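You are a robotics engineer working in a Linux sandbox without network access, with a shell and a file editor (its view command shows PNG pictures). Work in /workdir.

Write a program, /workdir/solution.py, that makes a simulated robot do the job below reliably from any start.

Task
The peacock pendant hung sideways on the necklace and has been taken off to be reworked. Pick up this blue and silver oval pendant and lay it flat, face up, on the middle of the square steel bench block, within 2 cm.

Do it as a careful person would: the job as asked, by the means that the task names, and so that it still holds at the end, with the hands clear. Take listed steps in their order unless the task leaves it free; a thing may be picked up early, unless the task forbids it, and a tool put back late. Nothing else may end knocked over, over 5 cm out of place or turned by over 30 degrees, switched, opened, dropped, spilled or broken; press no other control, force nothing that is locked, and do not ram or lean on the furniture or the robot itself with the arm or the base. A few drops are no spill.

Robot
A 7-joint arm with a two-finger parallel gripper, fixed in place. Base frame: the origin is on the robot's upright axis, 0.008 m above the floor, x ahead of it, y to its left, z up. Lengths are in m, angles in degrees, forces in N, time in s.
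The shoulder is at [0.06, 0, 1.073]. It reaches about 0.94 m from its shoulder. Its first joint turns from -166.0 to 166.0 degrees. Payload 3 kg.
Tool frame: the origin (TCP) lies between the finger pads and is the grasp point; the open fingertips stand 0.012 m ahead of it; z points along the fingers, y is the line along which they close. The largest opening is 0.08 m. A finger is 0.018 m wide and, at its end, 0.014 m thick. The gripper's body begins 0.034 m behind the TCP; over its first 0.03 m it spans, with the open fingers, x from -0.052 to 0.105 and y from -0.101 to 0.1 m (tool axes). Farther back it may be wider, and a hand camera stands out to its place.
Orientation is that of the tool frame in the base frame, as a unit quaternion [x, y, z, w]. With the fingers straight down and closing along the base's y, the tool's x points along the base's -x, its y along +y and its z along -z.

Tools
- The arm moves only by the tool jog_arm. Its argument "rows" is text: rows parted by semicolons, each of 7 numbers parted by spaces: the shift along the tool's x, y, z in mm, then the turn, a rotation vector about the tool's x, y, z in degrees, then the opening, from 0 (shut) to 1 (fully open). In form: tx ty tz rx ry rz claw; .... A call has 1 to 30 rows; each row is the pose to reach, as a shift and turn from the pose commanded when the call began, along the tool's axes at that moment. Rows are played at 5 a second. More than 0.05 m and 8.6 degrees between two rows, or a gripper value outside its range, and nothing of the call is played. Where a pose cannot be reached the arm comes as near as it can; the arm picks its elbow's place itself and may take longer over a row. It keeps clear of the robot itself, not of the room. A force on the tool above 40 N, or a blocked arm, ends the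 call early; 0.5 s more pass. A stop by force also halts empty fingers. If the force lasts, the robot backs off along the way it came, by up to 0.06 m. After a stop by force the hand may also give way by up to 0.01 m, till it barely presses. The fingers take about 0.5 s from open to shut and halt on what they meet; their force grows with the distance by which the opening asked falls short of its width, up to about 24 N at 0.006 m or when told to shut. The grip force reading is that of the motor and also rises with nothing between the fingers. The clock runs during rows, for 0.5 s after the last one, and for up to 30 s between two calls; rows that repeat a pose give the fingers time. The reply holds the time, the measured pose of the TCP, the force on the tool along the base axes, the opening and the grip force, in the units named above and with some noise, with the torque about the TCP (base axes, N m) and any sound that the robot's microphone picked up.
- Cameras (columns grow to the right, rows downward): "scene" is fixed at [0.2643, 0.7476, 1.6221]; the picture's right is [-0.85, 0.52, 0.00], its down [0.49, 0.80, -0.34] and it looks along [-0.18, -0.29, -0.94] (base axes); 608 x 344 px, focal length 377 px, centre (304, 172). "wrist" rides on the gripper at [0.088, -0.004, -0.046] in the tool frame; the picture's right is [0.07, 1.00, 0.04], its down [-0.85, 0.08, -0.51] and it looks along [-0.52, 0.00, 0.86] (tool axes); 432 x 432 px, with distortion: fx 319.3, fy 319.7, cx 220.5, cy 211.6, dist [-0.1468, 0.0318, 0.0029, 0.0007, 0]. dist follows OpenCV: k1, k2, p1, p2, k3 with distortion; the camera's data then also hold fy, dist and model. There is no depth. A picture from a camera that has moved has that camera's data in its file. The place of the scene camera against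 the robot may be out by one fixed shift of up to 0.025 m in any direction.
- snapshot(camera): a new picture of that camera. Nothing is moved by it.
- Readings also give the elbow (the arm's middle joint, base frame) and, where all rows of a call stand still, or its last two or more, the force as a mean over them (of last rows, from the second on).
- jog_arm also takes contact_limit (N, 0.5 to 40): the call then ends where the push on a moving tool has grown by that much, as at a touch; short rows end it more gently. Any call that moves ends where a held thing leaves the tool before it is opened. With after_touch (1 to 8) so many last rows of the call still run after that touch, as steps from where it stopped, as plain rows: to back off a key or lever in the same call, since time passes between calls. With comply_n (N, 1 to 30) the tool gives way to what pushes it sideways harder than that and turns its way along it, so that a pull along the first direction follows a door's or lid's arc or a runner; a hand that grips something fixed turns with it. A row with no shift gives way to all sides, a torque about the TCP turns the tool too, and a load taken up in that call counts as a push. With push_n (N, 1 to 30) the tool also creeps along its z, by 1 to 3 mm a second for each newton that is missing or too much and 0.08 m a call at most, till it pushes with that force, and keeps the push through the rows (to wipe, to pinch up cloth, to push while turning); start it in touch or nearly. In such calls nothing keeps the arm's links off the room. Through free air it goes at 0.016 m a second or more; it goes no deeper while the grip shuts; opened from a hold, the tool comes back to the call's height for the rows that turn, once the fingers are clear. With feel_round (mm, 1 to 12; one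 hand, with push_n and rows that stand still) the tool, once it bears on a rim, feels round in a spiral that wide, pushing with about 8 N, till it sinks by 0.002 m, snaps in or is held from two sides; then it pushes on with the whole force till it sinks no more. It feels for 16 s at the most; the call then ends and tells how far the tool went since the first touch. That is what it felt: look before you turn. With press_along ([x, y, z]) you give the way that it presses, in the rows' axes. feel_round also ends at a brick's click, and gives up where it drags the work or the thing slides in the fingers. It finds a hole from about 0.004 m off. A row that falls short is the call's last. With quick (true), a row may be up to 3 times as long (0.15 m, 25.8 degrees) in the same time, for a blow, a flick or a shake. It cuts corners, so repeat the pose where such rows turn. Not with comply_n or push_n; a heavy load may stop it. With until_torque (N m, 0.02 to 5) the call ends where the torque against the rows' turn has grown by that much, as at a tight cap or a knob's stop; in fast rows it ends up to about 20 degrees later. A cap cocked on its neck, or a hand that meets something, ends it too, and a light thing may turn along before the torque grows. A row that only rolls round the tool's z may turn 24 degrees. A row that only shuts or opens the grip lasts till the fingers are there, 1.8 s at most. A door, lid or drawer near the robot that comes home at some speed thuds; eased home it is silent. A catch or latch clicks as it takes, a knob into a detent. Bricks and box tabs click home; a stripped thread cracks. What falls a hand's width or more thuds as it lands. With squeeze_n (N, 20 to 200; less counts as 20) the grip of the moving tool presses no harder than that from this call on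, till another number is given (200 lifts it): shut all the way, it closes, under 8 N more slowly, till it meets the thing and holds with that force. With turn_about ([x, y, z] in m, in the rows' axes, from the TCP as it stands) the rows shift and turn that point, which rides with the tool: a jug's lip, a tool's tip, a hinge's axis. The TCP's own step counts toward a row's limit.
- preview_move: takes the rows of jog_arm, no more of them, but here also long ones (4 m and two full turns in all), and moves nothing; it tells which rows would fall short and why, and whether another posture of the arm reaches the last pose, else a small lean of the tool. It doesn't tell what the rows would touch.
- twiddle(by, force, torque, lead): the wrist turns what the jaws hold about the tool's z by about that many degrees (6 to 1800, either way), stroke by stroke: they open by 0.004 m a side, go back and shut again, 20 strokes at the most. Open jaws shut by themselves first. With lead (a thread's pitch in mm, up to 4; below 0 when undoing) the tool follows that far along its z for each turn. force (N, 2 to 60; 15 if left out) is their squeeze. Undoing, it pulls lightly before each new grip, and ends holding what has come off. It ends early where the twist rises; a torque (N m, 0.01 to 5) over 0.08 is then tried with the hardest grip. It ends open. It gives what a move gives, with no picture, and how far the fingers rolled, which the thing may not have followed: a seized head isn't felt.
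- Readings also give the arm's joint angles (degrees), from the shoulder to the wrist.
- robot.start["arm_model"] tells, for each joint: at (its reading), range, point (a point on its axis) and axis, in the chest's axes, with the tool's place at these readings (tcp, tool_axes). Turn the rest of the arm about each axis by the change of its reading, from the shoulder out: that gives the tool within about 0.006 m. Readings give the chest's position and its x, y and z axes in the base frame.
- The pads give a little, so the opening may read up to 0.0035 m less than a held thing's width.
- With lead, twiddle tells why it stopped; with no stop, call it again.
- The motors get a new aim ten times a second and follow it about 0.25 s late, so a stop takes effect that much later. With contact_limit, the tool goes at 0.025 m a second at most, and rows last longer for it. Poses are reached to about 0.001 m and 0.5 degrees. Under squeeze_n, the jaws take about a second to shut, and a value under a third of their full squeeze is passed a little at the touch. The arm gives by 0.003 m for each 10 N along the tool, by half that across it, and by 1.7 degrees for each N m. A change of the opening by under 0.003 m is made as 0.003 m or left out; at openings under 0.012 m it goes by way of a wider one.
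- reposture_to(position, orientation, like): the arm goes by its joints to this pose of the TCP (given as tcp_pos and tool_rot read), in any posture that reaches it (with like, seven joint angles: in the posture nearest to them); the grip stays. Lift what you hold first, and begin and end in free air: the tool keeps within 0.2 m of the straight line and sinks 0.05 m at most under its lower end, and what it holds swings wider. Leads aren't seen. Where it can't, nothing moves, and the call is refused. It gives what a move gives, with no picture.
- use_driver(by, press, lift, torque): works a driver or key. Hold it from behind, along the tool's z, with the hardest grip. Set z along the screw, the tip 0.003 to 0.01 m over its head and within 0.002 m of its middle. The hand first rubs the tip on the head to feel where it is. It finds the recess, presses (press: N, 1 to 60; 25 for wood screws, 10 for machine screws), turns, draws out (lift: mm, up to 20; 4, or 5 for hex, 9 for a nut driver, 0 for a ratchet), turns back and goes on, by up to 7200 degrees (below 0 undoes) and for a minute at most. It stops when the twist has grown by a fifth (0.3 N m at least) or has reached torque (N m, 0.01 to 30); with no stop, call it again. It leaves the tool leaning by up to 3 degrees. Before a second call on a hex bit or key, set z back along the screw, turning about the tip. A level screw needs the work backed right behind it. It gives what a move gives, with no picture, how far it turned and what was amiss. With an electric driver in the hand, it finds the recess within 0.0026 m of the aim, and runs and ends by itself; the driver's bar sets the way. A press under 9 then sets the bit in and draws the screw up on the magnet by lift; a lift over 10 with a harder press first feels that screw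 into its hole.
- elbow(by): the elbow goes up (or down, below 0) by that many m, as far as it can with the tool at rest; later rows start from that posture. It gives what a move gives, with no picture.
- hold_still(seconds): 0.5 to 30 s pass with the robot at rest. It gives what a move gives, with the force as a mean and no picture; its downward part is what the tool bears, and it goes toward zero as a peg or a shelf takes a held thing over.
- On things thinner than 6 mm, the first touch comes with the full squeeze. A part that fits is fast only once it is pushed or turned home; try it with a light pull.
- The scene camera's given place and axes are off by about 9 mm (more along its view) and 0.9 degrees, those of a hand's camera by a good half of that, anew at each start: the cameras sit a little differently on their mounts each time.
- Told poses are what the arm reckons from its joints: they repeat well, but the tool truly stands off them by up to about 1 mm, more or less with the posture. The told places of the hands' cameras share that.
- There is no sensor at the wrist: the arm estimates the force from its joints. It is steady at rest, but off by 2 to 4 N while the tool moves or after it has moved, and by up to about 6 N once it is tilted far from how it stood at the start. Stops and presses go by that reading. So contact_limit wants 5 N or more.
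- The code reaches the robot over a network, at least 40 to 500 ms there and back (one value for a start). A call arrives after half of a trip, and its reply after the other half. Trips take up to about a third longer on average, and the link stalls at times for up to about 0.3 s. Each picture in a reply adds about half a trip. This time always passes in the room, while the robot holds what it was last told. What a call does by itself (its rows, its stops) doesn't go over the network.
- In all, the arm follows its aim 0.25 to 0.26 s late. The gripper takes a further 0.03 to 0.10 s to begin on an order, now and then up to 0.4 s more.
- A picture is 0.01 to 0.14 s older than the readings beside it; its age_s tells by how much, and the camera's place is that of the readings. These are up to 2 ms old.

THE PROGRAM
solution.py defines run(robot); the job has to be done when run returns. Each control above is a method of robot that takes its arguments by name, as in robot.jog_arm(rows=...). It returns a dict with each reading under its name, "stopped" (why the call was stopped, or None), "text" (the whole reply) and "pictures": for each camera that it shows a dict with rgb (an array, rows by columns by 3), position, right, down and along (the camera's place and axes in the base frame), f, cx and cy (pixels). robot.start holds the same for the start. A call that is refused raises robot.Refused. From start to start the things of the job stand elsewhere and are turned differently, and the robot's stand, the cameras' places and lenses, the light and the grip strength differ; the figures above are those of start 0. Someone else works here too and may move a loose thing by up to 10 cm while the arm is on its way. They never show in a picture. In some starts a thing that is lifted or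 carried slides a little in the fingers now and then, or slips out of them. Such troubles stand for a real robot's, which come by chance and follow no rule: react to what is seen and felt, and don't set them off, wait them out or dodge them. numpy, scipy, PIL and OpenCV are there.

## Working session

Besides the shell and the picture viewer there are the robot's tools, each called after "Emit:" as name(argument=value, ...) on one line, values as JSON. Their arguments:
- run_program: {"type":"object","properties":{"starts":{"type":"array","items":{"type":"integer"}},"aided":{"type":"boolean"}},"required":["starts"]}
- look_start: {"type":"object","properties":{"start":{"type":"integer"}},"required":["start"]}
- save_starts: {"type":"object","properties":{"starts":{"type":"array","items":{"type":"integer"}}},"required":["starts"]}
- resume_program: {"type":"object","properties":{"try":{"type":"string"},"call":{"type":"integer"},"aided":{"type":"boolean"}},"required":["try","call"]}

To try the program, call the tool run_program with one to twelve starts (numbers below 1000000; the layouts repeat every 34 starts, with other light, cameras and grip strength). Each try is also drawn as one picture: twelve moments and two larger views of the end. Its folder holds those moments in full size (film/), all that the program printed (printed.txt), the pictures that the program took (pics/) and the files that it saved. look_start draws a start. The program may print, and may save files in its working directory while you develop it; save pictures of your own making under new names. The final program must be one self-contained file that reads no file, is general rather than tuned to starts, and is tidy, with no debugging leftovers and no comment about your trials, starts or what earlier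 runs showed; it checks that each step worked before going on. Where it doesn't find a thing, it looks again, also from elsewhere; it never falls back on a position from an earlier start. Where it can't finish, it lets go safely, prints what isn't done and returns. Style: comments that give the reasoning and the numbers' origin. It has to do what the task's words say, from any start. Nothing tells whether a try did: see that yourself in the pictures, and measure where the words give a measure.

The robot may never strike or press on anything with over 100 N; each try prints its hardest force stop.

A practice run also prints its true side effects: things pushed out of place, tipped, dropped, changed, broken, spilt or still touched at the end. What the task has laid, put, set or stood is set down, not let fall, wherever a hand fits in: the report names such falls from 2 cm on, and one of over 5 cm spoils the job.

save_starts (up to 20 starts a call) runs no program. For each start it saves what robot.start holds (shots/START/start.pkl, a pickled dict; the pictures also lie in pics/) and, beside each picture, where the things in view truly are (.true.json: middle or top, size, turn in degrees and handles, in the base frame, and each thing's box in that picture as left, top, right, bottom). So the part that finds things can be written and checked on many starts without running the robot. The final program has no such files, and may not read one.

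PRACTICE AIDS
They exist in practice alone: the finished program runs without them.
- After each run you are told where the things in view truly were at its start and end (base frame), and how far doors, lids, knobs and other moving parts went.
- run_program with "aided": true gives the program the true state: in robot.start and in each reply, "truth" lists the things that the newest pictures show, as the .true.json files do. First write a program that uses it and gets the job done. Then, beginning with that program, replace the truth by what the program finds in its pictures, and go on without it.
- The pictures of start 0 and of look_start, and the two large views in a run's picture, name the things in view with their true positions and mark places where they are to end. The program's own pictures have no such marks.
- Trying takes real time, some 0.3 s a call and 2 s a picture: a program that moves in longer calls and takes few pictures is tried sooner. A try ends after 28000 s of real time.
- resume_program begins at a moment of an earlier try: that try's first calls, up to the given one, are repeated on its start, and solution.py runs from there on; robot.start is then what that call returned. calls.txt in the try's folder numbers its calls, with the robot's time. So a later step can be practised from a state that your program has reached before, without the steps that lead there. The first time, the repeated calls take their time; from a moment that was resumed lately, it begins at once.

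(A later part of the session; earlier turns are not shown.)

Emit:
run_program(starts=[533,534,535,536,537,538,539,540,541,542,543])

```text
start 533: the program ran to its end; ended at 67 s after 34 calls; force stops 0; side effects: none; picture: runs/065_start533/film.png
truly, at the start (base frame, m): peacock pendant middle [0.396, 0.427, 0.769], turned 71.0 degrees; bench block face top [0.406, 0.694, 0.782], turned -61.0 degrees; turquoise bead middle [0.432, 0.611, 0.767], turned -28.0 degrees; copper disc middle [0.323, 0.73, 0.764], turned -22.0 degrees; steel bench block middle [0.406, 0.694, 0.773], turned -55.0 degrees; copper disc middle [0.362, 0.746, 0.764], turned 4.0 degrees
truly, at the end (base frame, m): peacock pendant middle [0.406, 0.693, 0.788], turned 153.0 degrees; bench block face top [0.406, 0.694, 0.782], turned -61.0 degrees; turquoise bead middle [0.432, 0.611, 0.767], turned -28.0 degrees; steel bench block middle [0.406, 0.694, 0.773], turned -55.0 degrees; copper disc middle [0.323, 0.73, 0.764], turned -22.0 degrees; carnelian bead middle [0.512, 0.616, 0.767], turned -92.0 degrees; copper disc middle [0.362, 0.746, 0.764], turned 4.0 degrees; copper disc middle [0.377, 0.777, 0.764], turned -78.0 degrees; flat-nose pliers handle middle [0.577, 0.546, 0.768], turned to -0.0 degrees (shut 17.0, open 0.0); flat-nose pliers middle [0.605, 0.528, 0.767], turned 44.0 degrees; chasing hammer middle [0.294, 0.804, 0.776], turned 66.0 degrees; digital caliper middle [0.466, 0.828, 0.768], turned -27.0 degrees; caliper slide middle [0.447, 0.851, 0.77], slid to 0.022 (shut 0.0, open 0.1); howlite bead middle [0.612, 0.727, 0.771], turned 83.0 degrees; chain-nose pliers middle [0.658, 0.415, 0.768], turned -98.0 degrees; tiger eye bead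 middle [0.63, 0.724, 0.773], turned 36.0 degrees
truly, parts that move: flat-nose pliers handle turns from 17 (shut) to 0 (open) degrees: -0 at the start, -0 to -0 on the way, -0 at the end; chain-nose pliers handle turns from 17 (shut) to 0 (open) degrees: -0 at the start, -0 to -0 on the way, -0 at the end; caliper slide slides from 0 (shut) to 100 (open) mm: 22 at the start, 22 to 22 on the way, 22 at the end; large jump ring end turns from 0 (shut) to 35 (open) degrees: 0 at the start, 0 to 0 on the way, 0 at the end
Done: the pendant lies face up on the middle of the bench block.

start 534: the program ran to its end; ended at 57 s after 33 calls; force stops 0; side effects: none; picture: runs/065_start534/film.png
truly, at the start (base frame, m): peacock pendant middle [0.458, 0.385, 0.775], turned -142.0 degrees; bench block face top [0.417, 0.677, 0.789], turned -53.0 degrees; stone bead link middle [0.793, 0.32, 0.774], turned 124.0 degrees; round pendant blank middle [0.835, 0.256, 0.771], turned 136.0 degrees; chain-nose pliers middle [0.707, 0.411, 0.774], turned -83.0 degrees
truly, at the end (base frame, m): peacock pendant middle [0.416, 0.677, 0.794], turned 151.0 degrees; bench block face top [0.417, 0.677, 0.789], turned -53.0 degrees; steel bench block middle [0.417, 0.677, 0.779], turned -47.0 degrees; copper disc middle [0.306, 0.701, 0.77], turned -96.0 degrees; turquoise bead middle [0.487, 0.628, 0.773], turned 17.0 degrees; flat-nose pliers middle [0.598, 0.505, 0.774], turned -19.0 degrees; copper disc middle [0.333, 0.774, 0.77], turned -13.0 degrees; copper disc middle [0.433, 0.771, 0.77], turned -59.0 degrees; flat-nose pliers handle middle [0.602, 0.538, 0.774], turned to -0.0 degrees (shut 17.0, open 0.0); carnelian bead middle [0.559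, 0.691, 0.773], turned -10.0 degrees; digital caliper middle [0.498, 0.792, 0.774], turned -71.0 degrees; caliper slide middle [0.5, 0.823, 0.776], slid to 0.022 (shut 0.0, open 0.1); chasing hammer middle [0.359, 0.813, 0.782], turned 71.0 degrees; chain-nose pliers middle [0.707, 0.411, 0.774], turned -83.0 degrees; tiger eye bead middle [0.652, 0.75, 0.779], turned 20.0 degrees; stone bead link middle [0.69, 0.686, 0.778], turned -17.0 degrees
truly, parts that move: flat-nose pliers handle turns from 17 (shut) to 0 (open) degrees: -0 at the start, -0 to -0 on the way, -0 at the end; caliper slide slides from 0 (shut) to 100 (open) mm: 22 at the start, 22 to 22 on the way, 22 at the end; chain-nose pliers handle turns from 17 (shut) to 0 (open) degrees: -0 at the start, -0 to -0 on the way, -0 at the end; bead box lid turns from 0 (shut) to 105 (open) degrees: 105 at the start, 105 to 105 on the way, 105 at the end; white task lamp switch turns from 0 (shut) to 60 (open) degrees: 60 at the start, 60 to 60 on the way, 60 at the end; large jump ring end turns from 0 (shut) to 35 (open) degrees: 0 at the start, 0 to 0 on the way, 0 at the end; large jump ring end turns from 0 (shut) to 35 (open) degrees: -0 at the start, -0 to -0 on the way, -0 at the end
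Done: the pendant lies face up on the middle of the bench block.

start 535: the program ran to its end; ended at 53 s after 34 calls; force stops 1, the hardest at 40 N; side effects: none; picture: runs/065_start535/film.png
truly, at the start (base frame, m): peacock pendant middle [0.461, 0.384, 0.772], turned -21.0 degrees; bench block face top [0.373, 0.617, 0.785], turned -34.0 degrees; chain-nose pliers middle [0.617, 0.302, 0.77], turned -10.0 degrees; chain-nose pliers handle middle [0.615, 0.338, 0.77], turned to -0.0 degrees (shut 17.0, open 0.0); flat-nose pliers middle [0.539, 0.477, 0.77], turned 62.0 degrees; flat-nose pliers handle middle [0.506, 0.486, 0.77], turned to -0.0 degrees (shut 17.0, open 0.0)
truly, at the end (base frame, m): peacock pendant middle [0.374, 0.616, 0.791], turned -25.0 degrees; bench block face top [0.373, 0.617, 0.785], turned -34.0 degrees; steel bench block middle [0.373, 0.617, 0.775], turned -28.0 degrees; turquoise bead middle [0.447, 0.576, 0.77], turned 34.0 degrees; copper disc middle [0.268, 0.675, 0.767], turned -102.0 degrees; flat-nose pliers handle middle [0.506, 0.486, 0.77], turned to -0.0 degrees (shut 17.0, open 0.0); copper disc middle [0.392, 0.707, 0.767], turned -66.0 degrees; copper disc middle [0.293, 0.738, 0.767], turned -55.0 degrees; flat-nose pliers middle [0.539, 0.477, 0.77], turned 62.0 degrees; carnelian bead middle [0.499, 0.67, 0.77], turned -68.0 degrees; howlite bead middle [0.573, 0.669, 0.774], turned 123.0 degrees; digital caliper middle [0.441, 0.781, 0.77], turned -34.0 degrees; howlite bead middle [0.587, 0.663, 0.774], turned 29.0 degrees; howlite bead middle [0.597, 0.643, 0.774], turned 76.0 degrees; ear wire middle [0.608, 0.605, 0.77], turned -10.0 degrees; caliper slide middle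 [0.425, 0.807, 0.772], slid to 0.022 (shut 0.0, open 0.1)
truly, parts that move: chain-nose pliers handle turns from 17 (shut) to 0 (open) degrees: -0 at the start, -0 to -0 on the way, -0 at the end; flat-nose pliers handle turns from 17 (shut) to 0 (open) degrees: -0 at the start, -0 to -0 on the way, -0 at the end; caliper slide slides from 0 (shut) to 100 (open) mm: 22 at the start, 22 to 22 on the way, 22 at the end; bead box catch turns from 0 (shut) to 30 (open) degrees: -0 at the start, -0 to -0 on the way, -0 at the end; bead box lid turns from 0 (shut) to 105 (open) degrees: 105 at the start, 105 to 105 on the way, 105 at the end
Done: the pendant lies face up on the middle of the bench block.

start 536: the program ran to its end; ended at 64 s after 35 calls; force stops 0; side effects: none; picture: runs/065_start536/film.png
truly, at the start (base frame, m): peacock pendant middle [0.339, 0.35, 0.776], turned -98.0 degrees; bench block face top [0.331, 0.719, 0.789], turned -57.0 degrees; flat-nose pliers middle [0.524, 0.558, 0.774], turned 45.0 degrees; flat-nose pliers handle middle [0.494, 0.577, 0.774], turned to -0.0 degrees (shut 17.0, open 0.0); chain-nose pliers middle [0.63, 0.47, 0.775], turned -23.0 degrees; chain-nose pliers handle middle [0.636, 0.508, 0.775], turned to -0.0 degrees (shut 17.0, open 0.0); stone bead link middle [0.706, 0.346, 0.774], turned 135.0 degrees
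truly, at the end (base frame, m): peacock pendant middle [0.333, 0.718, 0.795], turned -22.0 degrees; bench block face top [0.331, 0.719, 0.789], turned -57.0 degrees; turquoise bead middle [0.39, 0.578, 0.774], turned 13.0 degrees; copper disc middle [0.24, 0.703, 0.771], turned 9.0 degrees; steel bench block middle [0.331, 0.719, 0.779], turned -51.0 degrees; carnelian bead middle [0.423, 0.694, 0.774], turned -7.0 degrees; copper disc middle [0.319, 0.77, 0.771], turned -39.0 degrees; flat-nose pliers handle middle [0.494, 0.577, 0.774], turned to -0.0 degrees (shut 17.0, open 0.0); copper disc middle [0.252, 0.797, 0.771], turned -4.0 degrees; flat-nose pliers middle [0.524, 0.558, 0.774], turned 45.0 degrees; caliper slide middle [0.342, 0.822, 0.776], slid to 0.022 (shut 0.0, open 0.1); digital caliper middle [0.367, 0.803, 0.774], turned -13.0 degrees; howlite bead middle [0.541, 0.786, 0.778], turned 77.0 degrees; chain-nose pliers middle [0.63, 0.47, 0.775], turned -23.0 degrees; ear wire middle [0.574, 0.743, 0.774], turned -23.0 degrees; tiger eye bead middle [0.559, 0.781, 0.78], turned 30.0 degrees
truly, parts that move: flat-nose pliers handle turns from 17 (shut) to 0 (open) degrees: -0 at the start, -0 to -0 on the way, -0 at the end; chain-nose pliers handle turns from 17 (shut) to 0 (open) degrees: -0 at the start, -0 to -0 on the way, -0 at the end; caliper slide slides from 0 (shut) to 100 (open) mm: 22 at the start, 22 to 22 on the way, 22 at the end; bead box catch turns from 0 (shut) to 30 (open) degrees: -0 at the start, -0 to -0 on the way, -0 at the end; bead box lid turns from 0 (shut) to 105 (open) degrees: 105 at the start, 105 to 105 on the way, 105 at the end; white task lamp switch turns from 0 (shut) to 60 (open) degrees: 60 at the start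, 60 to 60 on the way, 60 at the end; large jump ring end turns from 0 (shut) to 35 (open) degrees: -0 at the start, -0 to -0 on the way, -0 at the end
Done: the pendant lies face up on the middle of the bench block.

start 537: the program ran to its end; ended at 70 s after 34 calls; force stops 0; side effects: none; picture: runs/065_start537/film.png
truly, at the start (base frame, m): peacock pendant middle [0.119, 0.574, 0.756], turned 42.0 degrees; bench block face top [0.377, 0.704, 0.769], turned -37.0 degrees; turquoise bead middle [0.419, 0.579, 0.754], turned 8.0 degrees; copper disc middle [0.302, 0.684, 0.751], turned -55.0 degrees; flat-nose pliers middle [0.506, 0.527, 0.754], turned 19.0 degrees; flat-nose pliers handle middle [0.488, 0.555, 0.755], turned to -0.0 degrees (shut 17.0, open 0.0)
truly, at the end (base frame, m): peacock pendant middle [0.377, 0.704, 0.775], turned -23.0 degrees; bench block face top [0.377, 0.705, 0.769], turned -37.0 degrees; turquoise bead middle [0.419, 0.579, 0.754], turned 8.0 degrees; copper disc middle [0.302, 0.684, 0.751], turned -55.0 degrees; steel bench block middle [0.377, 0.705, 0.76], turned -31.0 degrees; flat-nose pliers handle middle [0.488, 0.555, 0.755], turned to -0.0 degrees (shut 17.0, open 0.0); flat-nose pliers middle [0.506, 0.527, 0.754], turned 19.0 degrees; carnelian bead middle [0.494, 0.642, 0.754], turned -97.0 degrees; copper disc middle [0.307, 0.784, 0.751], turned -4.0 degrees; copper disc middle [0.434, 0.77, 0.751], turned 0.0 degrees; caliper slide middle [0.426, 0.863, 0.757], slid to 0.022 (shut 0.0, open 0.1); chasing hammer middle [0.296, 0.832, 0.763], turned 74.0 degrees; digital caliper middle [0.456, 0.855, 0.755], turned 9.0 degrees; chain-nose pliers middle [0.647, 0.391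, 0.755], turned -84.0 degrees; ear wire middle [0.626, 0.751, 0.755], turned -23.0 degrees; stone bead link middle [0.661, 0.731, 0.758], turned -7.0 degrees
truly, parts that move: flat-nose pliers handle turns from 17 (shut) to 0 (open) degrees: -0 at the start, -0 to -0 on the way, -0 at the end; caliper slide slides from 0 (shut) to 100 (open) mm: 22 at the start, 22 to 22 on the way, 22 at the end; chain-nose pliers handle turns from 17 (shut) to 0 (open) degrees: -0 at the start, -0 to -0 on the way, -0 at the end; large jump ring end turns from 0 (shut) to 35 (open) degrees: -0 at the start, -0 to -0 on the way, -0 at the end
Done: the pendant lies face up on the middle of the bench block.

start 538: the program ran to its end; ended at 52 s after 34 calls; force stops 0; side effects: none; picture: runs/065_start538/film.png
truly, at the start (base frame, m): peacock pendant middle [0.18, 0.641, 0.767], turned 111.0 degrees; bench block face top [0.33, 0.668, 0.78], turned -40.0 degrees
truly, at the end (base frame, m): peacock pendant middle [0.329, 0.667, 0.786], turned 160.0 degrees; bench block face top [0.33, 0.668, 0.78], turned -40.0 degrees; steel bench block middle [0.33, 0.668, 0.77], turned -34.0 degrees; turquoise bead middle [0.386, 0.633, 0.765], turned 28.0 degrees; copper disc middle [0.28, 0.722, 0.762], turned -23.0 degrees; carnelian bead middle [0.45, 0.635, 0.765], turned -45.0 degrees; copper disc middle [0.341, 0.729, 0.762], turned -86.0 degrees; flat-nose pliers handle middle [0.473, 0.522, 0.766], turned to -0.0 degrees (shut 17.0, open 0.0); copper disc middle [0.256, 0.782, 0.762], turned -7.0 degrees; flat-nose pliers middle [0.51, 0.528, 0.766], turned 88.0 degrees; ear wire middle [0.543, 0.697, 0.765], turned -27.0 degrees; howlite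 bead middle [0.518, 0.755, 0.769], turned -35.0 degrees; ear wire middle [0.562, 0.685, 0.765], turned -41.0 degrees; digital caliper middle [0.413, 0.827, 0.765], turned -28.0 degrees; howlite bead middle [0.544, 0.736, 0.769], turned 59.0 degrees; caliper slide middle [0.394, 0.851, 0.767], slid to 0.022 (shut 0.0, open 0.1)
truly, parts that move: flat-nose pliers handle turns from 17 (shut) to 0 (open) degrees: -0 at the start, -0 to -0 on the way, -0 at the end; chain-nose pliers handle turns from 17 (shut) to 0 (open) degrees: -0 at the start, -0 to -0 on the way, -0 at the end; caliper slide slides from 0 (shut) to 100 (open) mm: 22 at the start, 22 to 22 on the way, 22 at the end; large jump ring end turns from 0 (shut) to 35 (open) degrees: 0 at the start, 0 to 0 on the way, 0 at the end; large jump ring end turns from 0 (shut) to 35 (open) degrees: -0 at the start, -0 to -0 on the way, -0 at the end
Done: the pendant lies face up on the middle of the bench block.

start 539: the program ran to its end; ended at 54 s after 34 calls; force stops 0; side effects: none; picture: runs/065_start539/film.png
truly, at the start (base frame, m): peacock pendant middle [0.559, 0.33, 0.771], turned 56.0 degrees; bench block face top [0.432, 0.632, 0.785], turned -57.0 degrees; stone bead link middle [0.745, 0.209, 0.77], turned 156.0 degrees; round pendant blank middle [0.816, 0.162, 0.767], turned -48.0 degrees
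truly, at the end (base frame, m): peacock pendant middle [0.432, 0.632, 0.79], turned 148.0 degrees; bench block face top [0.432, 0.632, 0.785], turned -57.0 degrees; turquoise bead middle [0.46, 0.482, 0.77], turned -21.0 degrees; steel bench block middle [0.432, 0.632, 0.775], turned -51.0 degrees; copper disc middle [0.306, 0.646, 0.766], turned -51.0 degrees; copper disc middle [0.359, 0.676, 0.766], turned -107.0 degrees; flat-nose pliers handle middle [0.538, 0.481, 0.77], turned to -0.0 degrees (shut 17.0, open 0.0); carnelian bead middle [0.534, 0.593, 0.77], turned -59.0 degrees; flat-nose pliers middle [0.555, 0.45, 0.77], turned 16.0 degrees; copper disc middle [0.415, 0.702, 0.766], turned -57.0 degrees; caliper slide middle [0.491, 0.752, 0.772], slid to 0.022 (shut 0.0, open 0.1); digital caliper middle [0.515, 0.733, 0.77], turned -13.0 degrees; ear wire middle [0.673, 0.652, 0.77], turned -71.0 degrees; chain-nose pliers middle [0.677, 0.356, 0.77], turned -95.0 degrees; chasing hammer middle [0.373, 0.828, 0.778], turned 17.0 degrees; tiger eye bead middle [0.705, 0.662, 0.776], turned -31.0 degrees
truly, parts that move: flat-nose pliers handle turns from 17 (shut) to 0 (open) degrees: -0 at the start, -0 to -0 on the way, -0 at the end; caliper slide slides from 0 (shut) to 100 (open) mm: 22 at the start, 22 to 22 on the way, 22 at the end; chain-nose pliers handle turns from 17 (shut) to 0 (open) degrees: -0 at the start, -0 to -0 on the way, -0 at the end; white task lamp switch turns from 0 (shut) to 60 (open) degrees: 60 at the start, 60 to 60 on the way, 60 at the end
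Done: the pendant lies face up on the middle of the bench block.

start 540: the program ran to its end; ended at 52 s after 33 calls; force stops 0; side effects: none; picture: runs/065_start540/film.png
truly, at the start (base frame, m): peacock pendant middle [0.161, 0.494, 0.769], turned 22.0 degrees; bench block face top [0.415, 0.615, 0.782], turned -58.0 degrees; turquoise bead middle [0.435, 0.529, 0.767], turned 22.0 degrees; flat-nose pliers middle [0.57, 0.454, 0.768], turned 23.0 degrees; flat-nose pliers handle middle [0.549, 0.483, 0.768], turned to -0.0 degrees (shut 17.0, open 0.0); steel bench block middle [0.415, 0.615, 0.773], turned -52.0 degrees; carnelian bead middle [0.492, 0.637, 0.767], turned -47.0 degrees; chain-nose pliers middle [0.675, 0.245, 0.768], turned -75.0 degrees; stone bead link middle [0.641, 0.563, 0.771], turned -39.0 degrees; stone bead link middle [0.652, 0.573, 0.771], turned -64.0 degrees; copper disc middle [0.423, 0.693, 0.764], turned -50.0 degrees; copper disc middle [0.305, 0.695, 0.764], turned -102.0 degrees; chain-nose pliers handle middle [0.709, 0.263, 0.768], turned to -0.0 degrees (shut 17.0, open 0.0); copper disc middle [0.376, 0.711, 0.764], turned -13.0 degrees; turquoise bead middle [0.66, 0.599, 0.772], turned 45.0 degrees; tiger eye bead middle [0.648, 0.614, 0.773], turned 92.0 degrees
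truly, at the end (base frame, m): peacock pendant middle [0.416, 0.614, 0.788], turned -30.0 degrees; bench block face top [0.415, 0.615, 0.782], turned -58.0 degrees; turquoise bead middle [0.435, 0.529, 0.767], turned 22.0 degrees; steel bench block middle [0.415, 0.615, 0.773], turned -52.0 degrees; carnelian bead middle [0.492, 0.637, 0.767], turned -47.0 degrees; copper disc middle [0.305, 0.695, 0.764], turned -102.0 degrees; copper disc middle [0.423, 0.693, 0.764], turned -50.0 degrees; flat-nose pliers handle middle [0.549, 0.483, 0.768], turned to -0.0 degrees (shut 17.0, open 0.0); copper disc middle [0.376, 0.711, 0.764], turned -13.0 degrees; flat-nose pliers middle [0.57, 0.454, 0.768], turned 23.0 degrees; ear wire middle [0.606, 0.614, 0.768], turned -42.0 degrees; chasing hammer middle [0.266, 0.764, 0.776], turned 22.0 degrees; stone bead link middle [0.641, 0.563, 0.771], turned -39.0 degrees; howlite bead middle [0.597, 0.675, 0.771], turned -49.0 degrees; howlite bead middle [0.617, 0.652, 0.771], turned 45.0 degrees; digital caliper middle [0.487, 0.768, 0.768], turned -50.0 degrees
truly, parts that move: flat-nose pliers handle turns from 17 (shut) to 0 (open) degrees: -0 at the start, -0 to -0 on the way, -0 at the end; chain-nose pliers handle turns from 17 (shut) to 0 (open) degrees: -0 at the start, -0 to -0 on the way, -0 at the end; caliper slide slides from 0 (shut) to 100 (open) mm: 22 at the start, 22 to 22 on the way, 22 at the end; large jump ring end turns from 0 (shut) to 35 (open) degrees: 0 at the start, 0 to 0 on the way, 0 at the end; large jump ring end turns from 0 (shut) to 35 (open) degrees: -0 at the start, -0 to -0 on the way, -0 at the end
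Done: the pendant lies face up on the middle of the bench block.

start 541: the program ran to its end; ended at 141 s after 82 calls; force stops 0; side effects: navy bead was pushed out of place; pendant doesn't lie flat; picture: runs/065_start541/film.png
truly, at the start (base frame, m): peacock pendant middle [0.153, 0.642, 0.756], turned -115.0 degrees; bench block face top [0.367, 0.647, 0.77], turned -49.0 degrees; steel bench block middle [0.367, 0.647, 0.76], turned -43.0 degrees; copper disc middle [0.313, 0.717, 0.751], turned -28.0 degrees; turquoise bead middle [0.46, 0.588, 0.755], turned 6.0 degrees; copper disc middle [0.373, 0.736, 0.751], turned -37.0 degrees
truly, at the end (base frame, m): peacock pendant middle [0.362, 0.64, 0.783], turned -27.0 degrees; bench block face top [0.366, 0.645, 0.77], turned -49.0 degrees; wire-wrapped silk bead middle [0.364, 0.649, 0.775], turned 155.0 degrees; steel bench block middle [0.366, 0.645, 0.76], turned -43.0 degrees; turquoise bead middle [0.46, 0.588, 0.755], turned 6.0 degrees; copper disc middle [0.313, 0.717, 0.751], turned -28.0 degrees; copper disc middle [0.373, 0.736, 0.751], turned -37.0 degrees; copper disc middle [0.412, 0.734, 0.751], turned -59.0 degrees; flat-nose pliers handle middle [0.558, 0.515, 0.755], turned to -0.0 degrees (shut 17.0, open 0.0); carnelian bead middle [0.545, 0.677, 0.755], turned 2.0 degrees; flat-nose pliers middle [0.592, 0.499, 0.755], turned 52.0 degrees; caliper slide middle [0.429, 0.799, 0.757], slid to 0.022 (shut 0.0, open 0.1); digital caliper middle [0.448, 0.775, 0.755], turned -28.0 degrees; howlite bead middle [0.59, 0.668, 0.758], turned 11.0 degrees; howlite bead middle [0.584, 0.684, 0.758], turned 152.0 degrees; jasper bead middle [0.579, 0.705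, 0.759], turned 11.0 degrees
truly, parts that move: flat-nose pliers handle turns from 17 (shut) to 0 (open) degrees: -0 at the start, -0 to -0 on the way, -0 at the end; caliper slide slides from 0 (shut) to 100 (open) mm: 22 at the start, 22 to 22 on the way, 22 at the end; bead box lid turns from 0 (shut) to 105 (open) degrees: 105 at the start, 105 to 105 on the way, 105 at the end; chain-nose pliers handle turns from 17 (shut) to 0 (open) degrees: -0 at the start, -0 to -0 on the way, -0 at the end; jump ring end turns from 0 (shut) to 35 (open) degrees: 0 at the start, 0 to 0 on the way, 0 at the end; jump ring end turns from 0 (shut) to 35 (open) degrees: 0 at the start, 0 to 0 on the way, 0 at the end; jump ring end turns from 0 (shut) to 35 (open) degrees: -0 at the start, -0 to -0 on the way, -0 at the end; clasp gate turns from 0 (shut) to 42 (open) degrees: -0 at the start, -0 to -0 on the way, -0 at the end
Done: the pendant lies face up on the middle of the bench block.

start 542: the program ran to its end; ended at 67 s after 41 calls; force stops 0; side effects: none; picture: runs/065_start542/film.png
truly, at the start (base frame, m): peacock pendant middle [0.397, 0.28, 0.77], turned 13.0 degrees; bench block face top [0.394, 0.634, 0.784], turned -57.0 degrees; copper disc middle [0.309, 0.624, 0.765], turned -40.0 degrees
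truly, at the end (base frame, m): peacock pendant middle [0.395, 0.633, 0.789], turned -25.0 degrees; bench block face top [0.394, 0.634, 0.784], turned -57.0 degrees; turquoise bead middle [0.412, 0.525, 0.768], turned -16.0 degrees; copper disc middle [0.309, 0.624, 0.765], turned -40.0 degrees; steel bench block middle [0.394, 0.634, 0.774], turned -51.0 degrees; carnelian bead middle [0.483, 0.558, 0.768], turned -90.0 degrees; copper disc middle [0.386, 0.719, 0.765], turned -50.0 degrees; copper disc middle [0.344, 0.744, 0.765], turned -13.0 degrees; flat-nose pliers handle middle [0.561, 0.451, 0.769], turned to -0.0 degrees (shut 17.0, open 0.0); flat-nose pliers middle [0.595, 0.449, 0.769], turned 75.0 degrees; caliper slide middle [0.494, 0.798, 0.771], slid to 0.022 (shut 0.0, open 0.1); digital caliper middle [0.518, 0.779, 0.769], turned -14.0 degrees; stone bead link middle [0.658, 0.62, 0.773], turned -89.0 degrees; stone bead link middle [0.674, 0.617, 0.773], turned -114.0 degrees; chasing hammer middle [0.369, 0.824, 0.777], turned 49.0 degrees; turquoise bead middle [0.693, 0.599, 0.773], turned 89.0 degrees
truly, parts that move: flat-nose pliers handle turns from 17 (shut) to 0 (open) degrees: -0 at the start, -0 to -0 on the way, -0 at the end; caliper slide slides from 0 (shut) to 100 (open) mm: 22 at the start, 22 to 22 on the way, 22 at the end; chain-nose pliers handle turns from 17 (shut) to 0 (open) degrees: -0 at the start, -0 to -0 on the way, -0 at the end; bead box catch turns from 0 (shut) to 30 (open) degrees: -0 at the start, -0 to -0 on the way, -0 at the end; white task lamp switch turns from 0 (shut) to 60 (open) degrees: 60 at the start, 60 to 60 on the way, 60 at the end; bead box lid turns from 0 (shut) to 105 (open) degrees: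 105 at the start, 105 to 105 on the way, 105 at the end
Done: the pendant lies face up on the middle of the bench block.

start 543: the program ran to its end; ended at 54 s after 33 calls; force stops 0; side effects: none; picture: runs/065_start543/film.png
truly, at the start (base frame, m): peacock pendant middle [0.261, 0.579, 0.757], turned -112.0 degrees; bench block face top [0.351, 0.683, 0.77], turned -23.0 degrees; copper disc middle [0.225, 0.666, 0.752], turned -58.0 degrees
truly, at the end (base frame, m): peacock pendant middle [0.35, 0.682, 0.776], turned -24.0 degrees; bench block face top [0.351, 0.683, 0.77], turned -23.0 degrees; turquoise bead middle [0.382, 0.592, 0.755], turned -16.0 degrees; steel bench block middle [0.351, 0.683, 0.761], turned -17.0 degrees; copper disc middle [0.225, 0.666, 0.752], turned -58.0 degrees; copper disc middle [0.267, 0.742, 0.752], turned -92.0 degrees; flat-nose pliers handle middle [0.521, 0.559, 0.756], turned to -0.0 degrees (shut 17.0, open 0.0); flat-nose pliers middle [0.55, 0.542, 0.756], turned 45.0 degrees; copper disc middle [0.358, 0.787, 0.752], turned 8.0 degrees; chain-nose pliers middle [0.626, 0.369, 0.756], turned -77.0 degrees; chasing hammer middle [0.26, 0.888, 0.764], turned 41.0 degrees; chain-nose pliers handle middle [0.658, 0.384, 0.756], turned to -0.0 degrees (shut 17.0, open 0.0)
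truly, parts that move: flat-nose pliers handle turns from 17 (shut) to 0 (open) degrees: -0 at the start, -0 to -0 on the way, -0 at the end; chain-nose pliers handle turns from 17 (shut) to 0 (open) degrees: -0 at the start, -0 to -0 on the way, -0 at the end; caliper slide slides from 0 (shut) to 100 (open) mm: 22 at the start, 22 to 22 on the way, 22 at the end
Done: the pendant lies face up on the middle of the bench block.
```

```bash
cd /workdir && python - <<'E'
import glob,cv2,numpy as np,sys
sys.argv=['x']
fs=sorted(glob.glob('runs/065_start541/pics/*_wrist.png'))
print(fs); print(glob.glob('runs/065_start541/pics/*_scene.png'))
ims=[]
for f in fs[6:]:
    im=cv2.imread(f); im=np.uint8(255*(im/255.)**0.75)
    cv2.putText(im,f.split('/')[-1][:3],(5,22),0,0.7,(0,255,255),2); ims.append(im)
cols=5
while len(ims)%cols: ims.append(np.zeros_like(ims[0]))
cv2.imwrite('/tmp/seq.png',np.vstack([np.hstack(ims[i:i+cols]) for i in range(0,len(ims),cols)]))
E
cut -c1-160 runs/065_start541/calls.txt | head -100; ls dev
```

```text
['runs/065_start541/pics/000_wrist.png', 'runs/065_start541/pics/004_wrist.png', 'runs/065_start541/pics/006_wrist.png', 'runs/065_start541/pics/008_wrist.png', 'runs/065_start541/pics/011_wrist.png', 'runs/065_start541/pics/013_wrist.png', 'runs/065_start541/pics/017_wrist.png', 'runs/065_start541/pics/020_wrist.png', 'runs/065_start541/pics/022_wrist.png', 'runs/065_start541/pics/025_wrist.png', 'runs/065_start541/pics/027_wrist.png', 'runs/065_start541/pics/030_wrist.png', 'runs/065_start541/pics/035_wrist.png', 'runs/065_start541/pics/038_wrist.png', 'runs/065_start541/pics/040_wrist.png', 'runs/065_start541/pics/044_wrist.png', 'runs/065_start541/pics/046_wrist.png', 'runs/065_start541/pics/056_wrist.png', 'runs/065_start541/pics/057_wrist.png',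 'runs/065_start541/pics/068_wrist.png', 'runs/065_start541/pics/071_wrist.png', 'runs/065_start541/pics/074_wrist.png', 'runs/065_start541/pics/077_wrist.png', 'runs/065_start541/pics/080_wrist.png', 'runs/065_start541/pics/082_wrist.png', 'runs/065_start541/pics/090_wrist.png', 'runs/065_start541/pics/098_wrist.png', 'runs/065_start541/pics/102_wrist.png']
['runs/065_start541/pics/000_scene.png', 'runs/065_start541/pics/075_scene.png']
1 2.6 s reposture_to
2 5.1 s jog_arm
3 5.3 s snapshot
4 6.7 s jog_arm
5 6.9 s snapshot
6 8.8 s jog_arm
7 9.0 s snapshot
8 13.0 s jog_arm
9 13.2 s snapshot
10 15.0 s jog_arm
11 15.2 s snapshot
12 17.0 s jog_arm
13 21.8 s jog_arm
14 22.0 s snapshot
15 26.8 s jog_arm
16 27.1 s snapshot
17 30.6 s jog_arm
18 30.9 s snapshot
19 32.4 s jog_arm
20 32.6 s snapshot
21 35.5 s jog_arm
22 35.7 s snapshot
23 37.6 s jog_arm
24 37.8 s snapshot
25 39.4 s jog_arm
26 42.7 s jog_arm
27 45.8 s jog_arm
28 46.0 s snapshot
29 49.0 s jog_arm
30 49.2 s snapshot
31 51.0 s jog_arm
32 51.3 s snapshot
33 52.9 s jog_arm
34 54.3 s jog_arm
35 54.5 s snapshot
36 56.3 s jog_arm
37 56.5 s snapshot
38 60.6 s jog_arm
39 61.5 s jog_arm
40 64.2 s jog_arm
41 66.0 s jog_arm
42 69.4 s jog_arm
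43 73.1 s jog_arm
44 73.3 s snapshot
45 73.6 s snapshot
46 74.8 s jog_arm
47 78.0 s jog_arm
48 79.6 s jog_arm
49 81.7 s jog_arm
50 82.6 s jog_arm
51 85.7 s jog_arm
52 87.0 s jog_arm
53 88.5 s jog_arm
54 88.7 s snapshot
55 93.6 s jog_arm
56 93.8 s snapshot
57 98.7 s jog_arm
58 98.9 s snapshot
59 99.2 s snapshot
60 102.6 s jog_arm
61 102.8 s snapshot
62 106.0 s jog_arm
63 106.2 s snapshot
64 108.0 s jog_arm
65 108.2 s snapshot
66 112.2 s jog_arm
67 113.1 s jog_arm
68 115.6 s jog_arm
69 117.5 s jog_arm
70 120.8 s jog_arm
71 121.0 s snapshot
72 123.5 s jog_arm
73 125.1 s jog_arm
74 126.1 s jog_arm
75 127.9 s jog_arm
76 129.2 s jog_arm
77 130.5 s jog_arm
78 130.7 s snapshot
79 135.5 s jog_arm
80 138.8 s jog_arm
81 139.0 s snapshot
82 140.8 s jog_arm
aided1.py
aided2.py
aided3.py
b2.py
beval.py
bplace.py
bset.pkl
bset.py
cal.pkl
clut.py
cmp.py
cmpg.py
corpus.py
data.py
drop.py
drop2.py
e1.py
e10.py
e11.py
e12.py
e2.py
e20.py
e21.py
e22.py
e23.py
e3.py
e4.py
e5.py
e6.py
e7.py
e8.py
e9.py
flip.py
held.py
hook.py
lastpics.py
main.py
main_v1.py
main_v10.py
main_v2.py
main_v3.py
main_v4.py
main_v5.py
main_v6.py
main_v7.py
main_v8.py
main_v9.py
mast.py
mkexp.py
pv.py
strip.py
strip2.py
summ.py
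t1.py
t10.py
t11.py
t12.py
t13.py
t14.py
t15.py
t2.py
t20.py
t21.py
t3.py
t4.py
t5.py
t6.py
t7.py
t8.py
t9.py
trace.py
v0.py
vision.py
vs.py
way.py
x_hook.py
x_mast.py
```

View /tmp/seq.png

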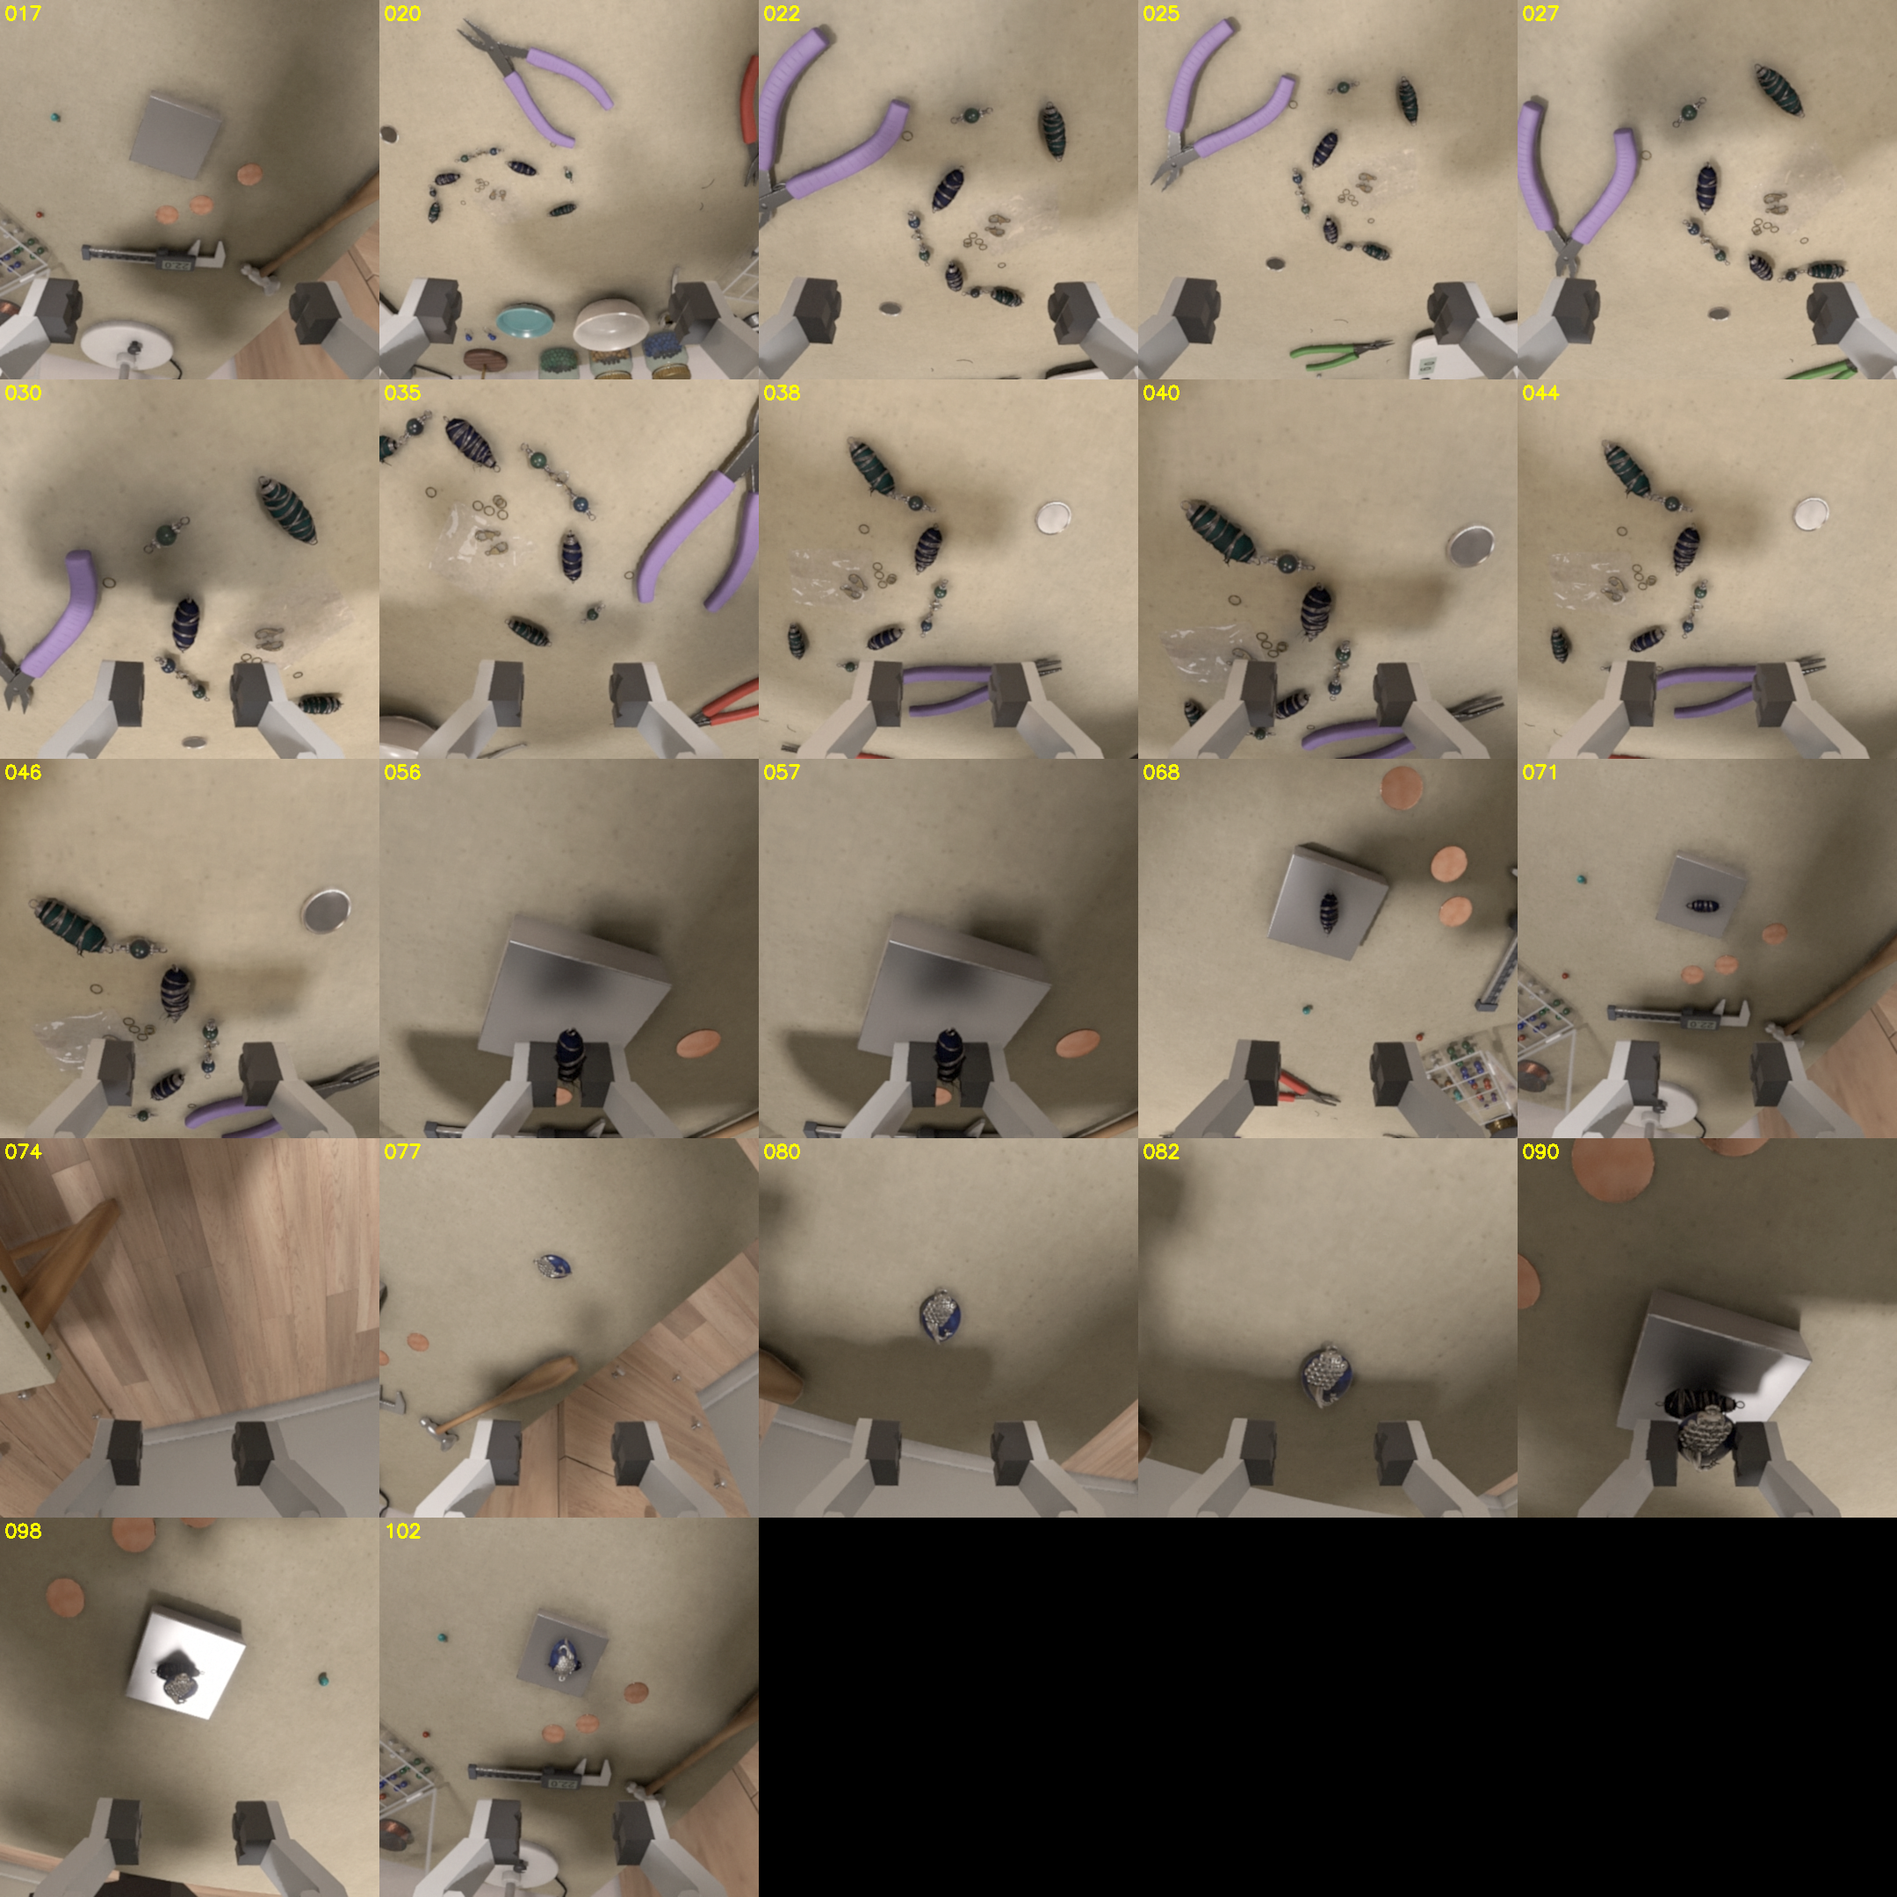

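View /workdir/runs/065_start541/film.png

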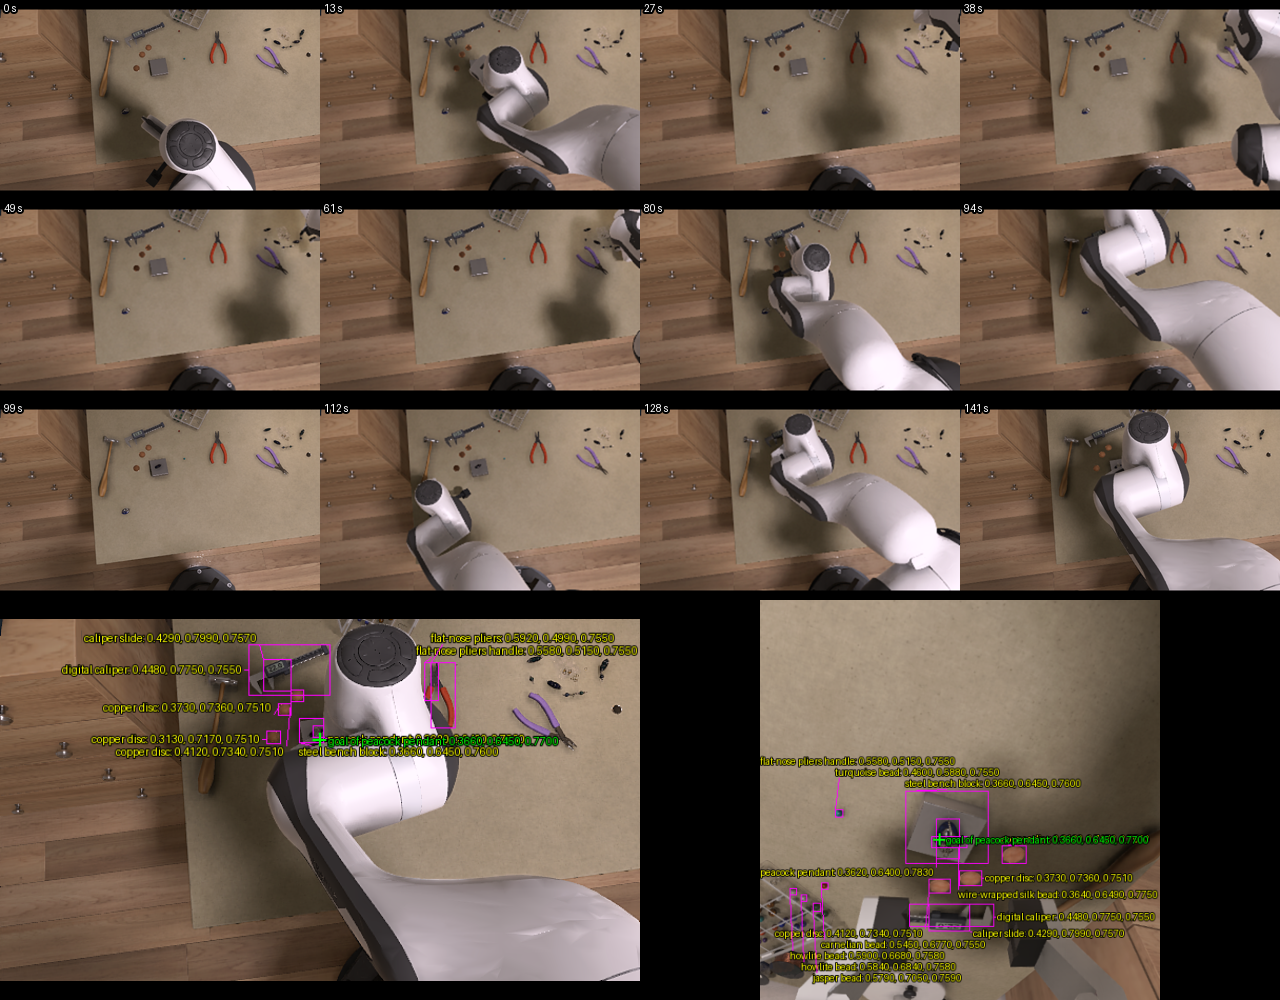

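```bash
cd /workdir && cat dev/corpus.py; echo ------; cat dev/data.py; echo ------; cat dev/bset.py; echo -----; cat dev/trace.py; nproc; free -g; ls runs | wc -l; ls runs/065_start541; cat runs/065_start541/pics/020_wrist.json; ls shots | wc -l
```

```text
# all traced views in which pendant_in was called, with the block as then known and the logged result
import sys,pickle,re,glob,os,numpy as np
sys.path.insert(0,'/workdir/dev')
import main as M
def corpus(pat='*'):
    for r in sorted(glob.glob('/workdir/runs/%s/views.pkl'%pat)):
        r=os.path.dirname(r); d=pickle.load(open(r+'/views.pkl','rb'))
        if not d['block']: continue
        block=M.Block(**{k:d['block'][k] for k in('xy','heading','top')})
        for l in open(r+'/log.txt'):
            m=re.search(r'Block\(\[(.*?)\],(.*?),(.*?)\)',l)
            if m and l.startswith('block_in '): block=M.Block(np.array(m.group(1).split(),float),float(m.group(2)),block.top)
            if l.startswith('pendant_in'):
                n=int(re.search(r'V(-?\d+)',l).group(1)); v=d['views'][n]
                m=re.search(r'Pendant\(\[(.*?)\],(.*?)\)',l)
                p=m and (np.array(m.group(1).split(),float),*map(float,m.group(2).split(',')))
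                yield os.path.basename(r),n,M.View(v['picture'],d['mount'],v['hidden']),d['bench'],block,p
------
import pickle,glob,re,numpy as np
def logs(pat='runs/00[45]_start*'):
    out={}
    for d in sorted(glob.glob('/workdir/'+pat),key=lambda d:int(re.findall(r'start(\d+)',d)[0])):
        try: out[int(re.findall(r'start(\d+)',d)[0])]=pickle.load(open(d+'/log.pkl','rb'))
        except FileNotFoundError: pass
    return out
def first(L,tag):
    for t,r in L:
        if t==tag: return r
def table_z(L):
    T=first(L,'b220')['T']; p=T['peacock pendant']
    return (p['foot_top_z'][0]+p['centre'][2]-0.0057+T['bench block face']['top'][2]-0.019)/3
------
# test set for the block finder
import sys; sys.path.insert(0,'/workdir/dev')
import pickle,glob,json,re,os,numpy as np
from main import *
truth={}
for f in glob.glob('shots/*/pics/*.true.json'):
    n=int(f.split('/')[1])
    for t in json.load(open(f))['things']:
        if t['name']=='bench block face': truth[n%34]=(np.array(t['top']),t['yaw']+6)
S=[]
def vis(V,xy,h,z):
    top=TopView(V,xy,0.05,MM,z); return top.seen[Block(xy,h,z).covers(top.xy,2*MM)].mean()
done=set()
for r in sorted(glob.glob('runs/*/views.pkl'),reverse=True):
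    d=pickle.load(open(r,'rb')); name=r.split('/')[1]; n=int(re.search(r'start(\d+)',name).group(1))
    T,h=truth[n%34]
    if n in done or not d['block'] or distance(d['block']['xy'],T[:2])>0.006 or len(d['views'])<10: continue
    done.add(n)
    log=open(os.path.dirname(r)+'/log.txt').read()
    place=[int(x) for x in re.findall(r'block_in_place \(V(\d+)',log)][:1]
    ins=[int(x) for x in re.findall(r'block_in \(,V(\d+)',log)]
    for k in sorted({0,5,6,ins[-1],*place}|({8,9,12,13,14,15,16,17} if n==451 else set())):
        v=d['views'][k]; V=View(v['picture'],d['mount'],v['hidden'])
        S.append(dict(name=f'{name}:{k}',kind='place' if k in place else 'wrist',picture=v['picture'],mount=d['mount'],hidden=v['hidden'],bench=d['bench'],xy=T[:2],h=h,own=d['block'],vis=vis(V,T[:2],h,T[2])))
for r in sorted(glob.glob('shots/*/start.pkl')):
    n=int(r.split('/')[1]); p=pickle.load(open(r,'rb'))['pictures']['scene']; T,h=truth[n%34]
    S.append(dict(name=f'shot{n}',kind='scene',picture=p,mount=np.zeros(6),hidden=(),bench=0.75,xy=T[:2],h=h,vis=vis(View(p),T[:2],h,T[2])))
pickle.dump(S,open('dev/bset.pkl','wb'))
for k in('wrist','place','scene'): print(k,sum(s['kind']==k for s in S),sum(s['kind']==k and s['vis']>.99 for s in S))
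-----


# ---- development tracing (not part of the final program)
import pickle as _pk, time as _time
_LOG=open('log.txt','w'); _VIEWS=[]
np.set_printoptions(precision=4,suppress=True,linewidth=200)
def _s(x):
    if isinstance(x,View): return 'V%d'%getattr(x,'n',-1)
    if isinstance(x,(float,np.floating)): return '%.4g'%x
    if isinstance(x,(tuple,list)): return '('+','.join(_s(y) for y in x[:6])+')'
    if hasattr(x,'__dataclass_fields__'): return type(x).__name__+_s(list(x.__dict__.values()))
    if isinstance(x,(Job,Arm)): return ''
    return str(x)
def _wrap(owner,name):
    f=owner[name] if isinstance(owner,dict) else getattr(owner,name)
    def g(*a,**k):
        r=f(*a,**k); extra=''
        if name=='look': r.n=len(_VIEWS); _VIEWS.append(dict(picture=r.picture,hidden=r.hidden,mount=a[0].mount,state=a[0].state))
        if name in('play','take_posture'):
            s=a[0].state; a=(len(a[1]),); extra='t%.1f %s h%.0f w%.4f F%s %s %s'%(s['time'],s['tcp_pos'],_ARM[0].heading,s['gripper_width'],s['ft_force'],(s['stopped'] or '')[:60],'REACH' if 'out of reach' in s['text'] else '')
        print(name,_s(a) if name in('play','pendant_in','block_in','block_in_place') else '','->',_s(r),extra,file=_LOG,flush=True); return r
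    if isinstance(owner,dict): owner[name]=g
    else: setattr(owner,name,g)
for _n in ('calibrate','plan_grasp','block_in_place','stone_side'): _wrap(globals(),_n)
for _n in ('play','look','take_posture'): _wrap(Arm,_n)
for _n in ('scene_hints','block_in','pendant_in','pick_up','carry_to_block','set_down','centred','stand_on_edge','lay_over'): _wrap(Job,_n)
_ARM=[]; _JOB=[]; _ji=Job.__init__
def _init(self,robot): _ji(self,robot); _ARM.append(self.arm); _JOB.append(self)
Job.__init__=_init
_run=run
def run(robot):
    try: _run(robot)
    finally: _pk.dump(dict(views=_VIEWS,bench=_JOB[0].bench,mount=_ARM[0].mount,block=_JOB[0].block and _JOB[0].block.__dict__),open('views.pkl','wb'))
2
               total        used        free      shared  buff/cache   available
Mem:               3           0           3           0           0           3
Swap:              0           0           0
241
calls.txt
film
film.png
pics
printed.txt
solution.py
{"position": [0.5966, 0.286, 0.9986], "right": [-0.5315, 0.8467, 0.0254], "down": [0.7065, 0.4266, 0.5647], "along": [0.4673, 0.3181, -0.825], "f": 339.4, "cx": 213.3, "cy": 210.8, "fy": 338.5, "dist": [-0.1705, 0.0443, 0.0004, 0.002, 0], "model": "radial", "age_s": 0.039}167
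```

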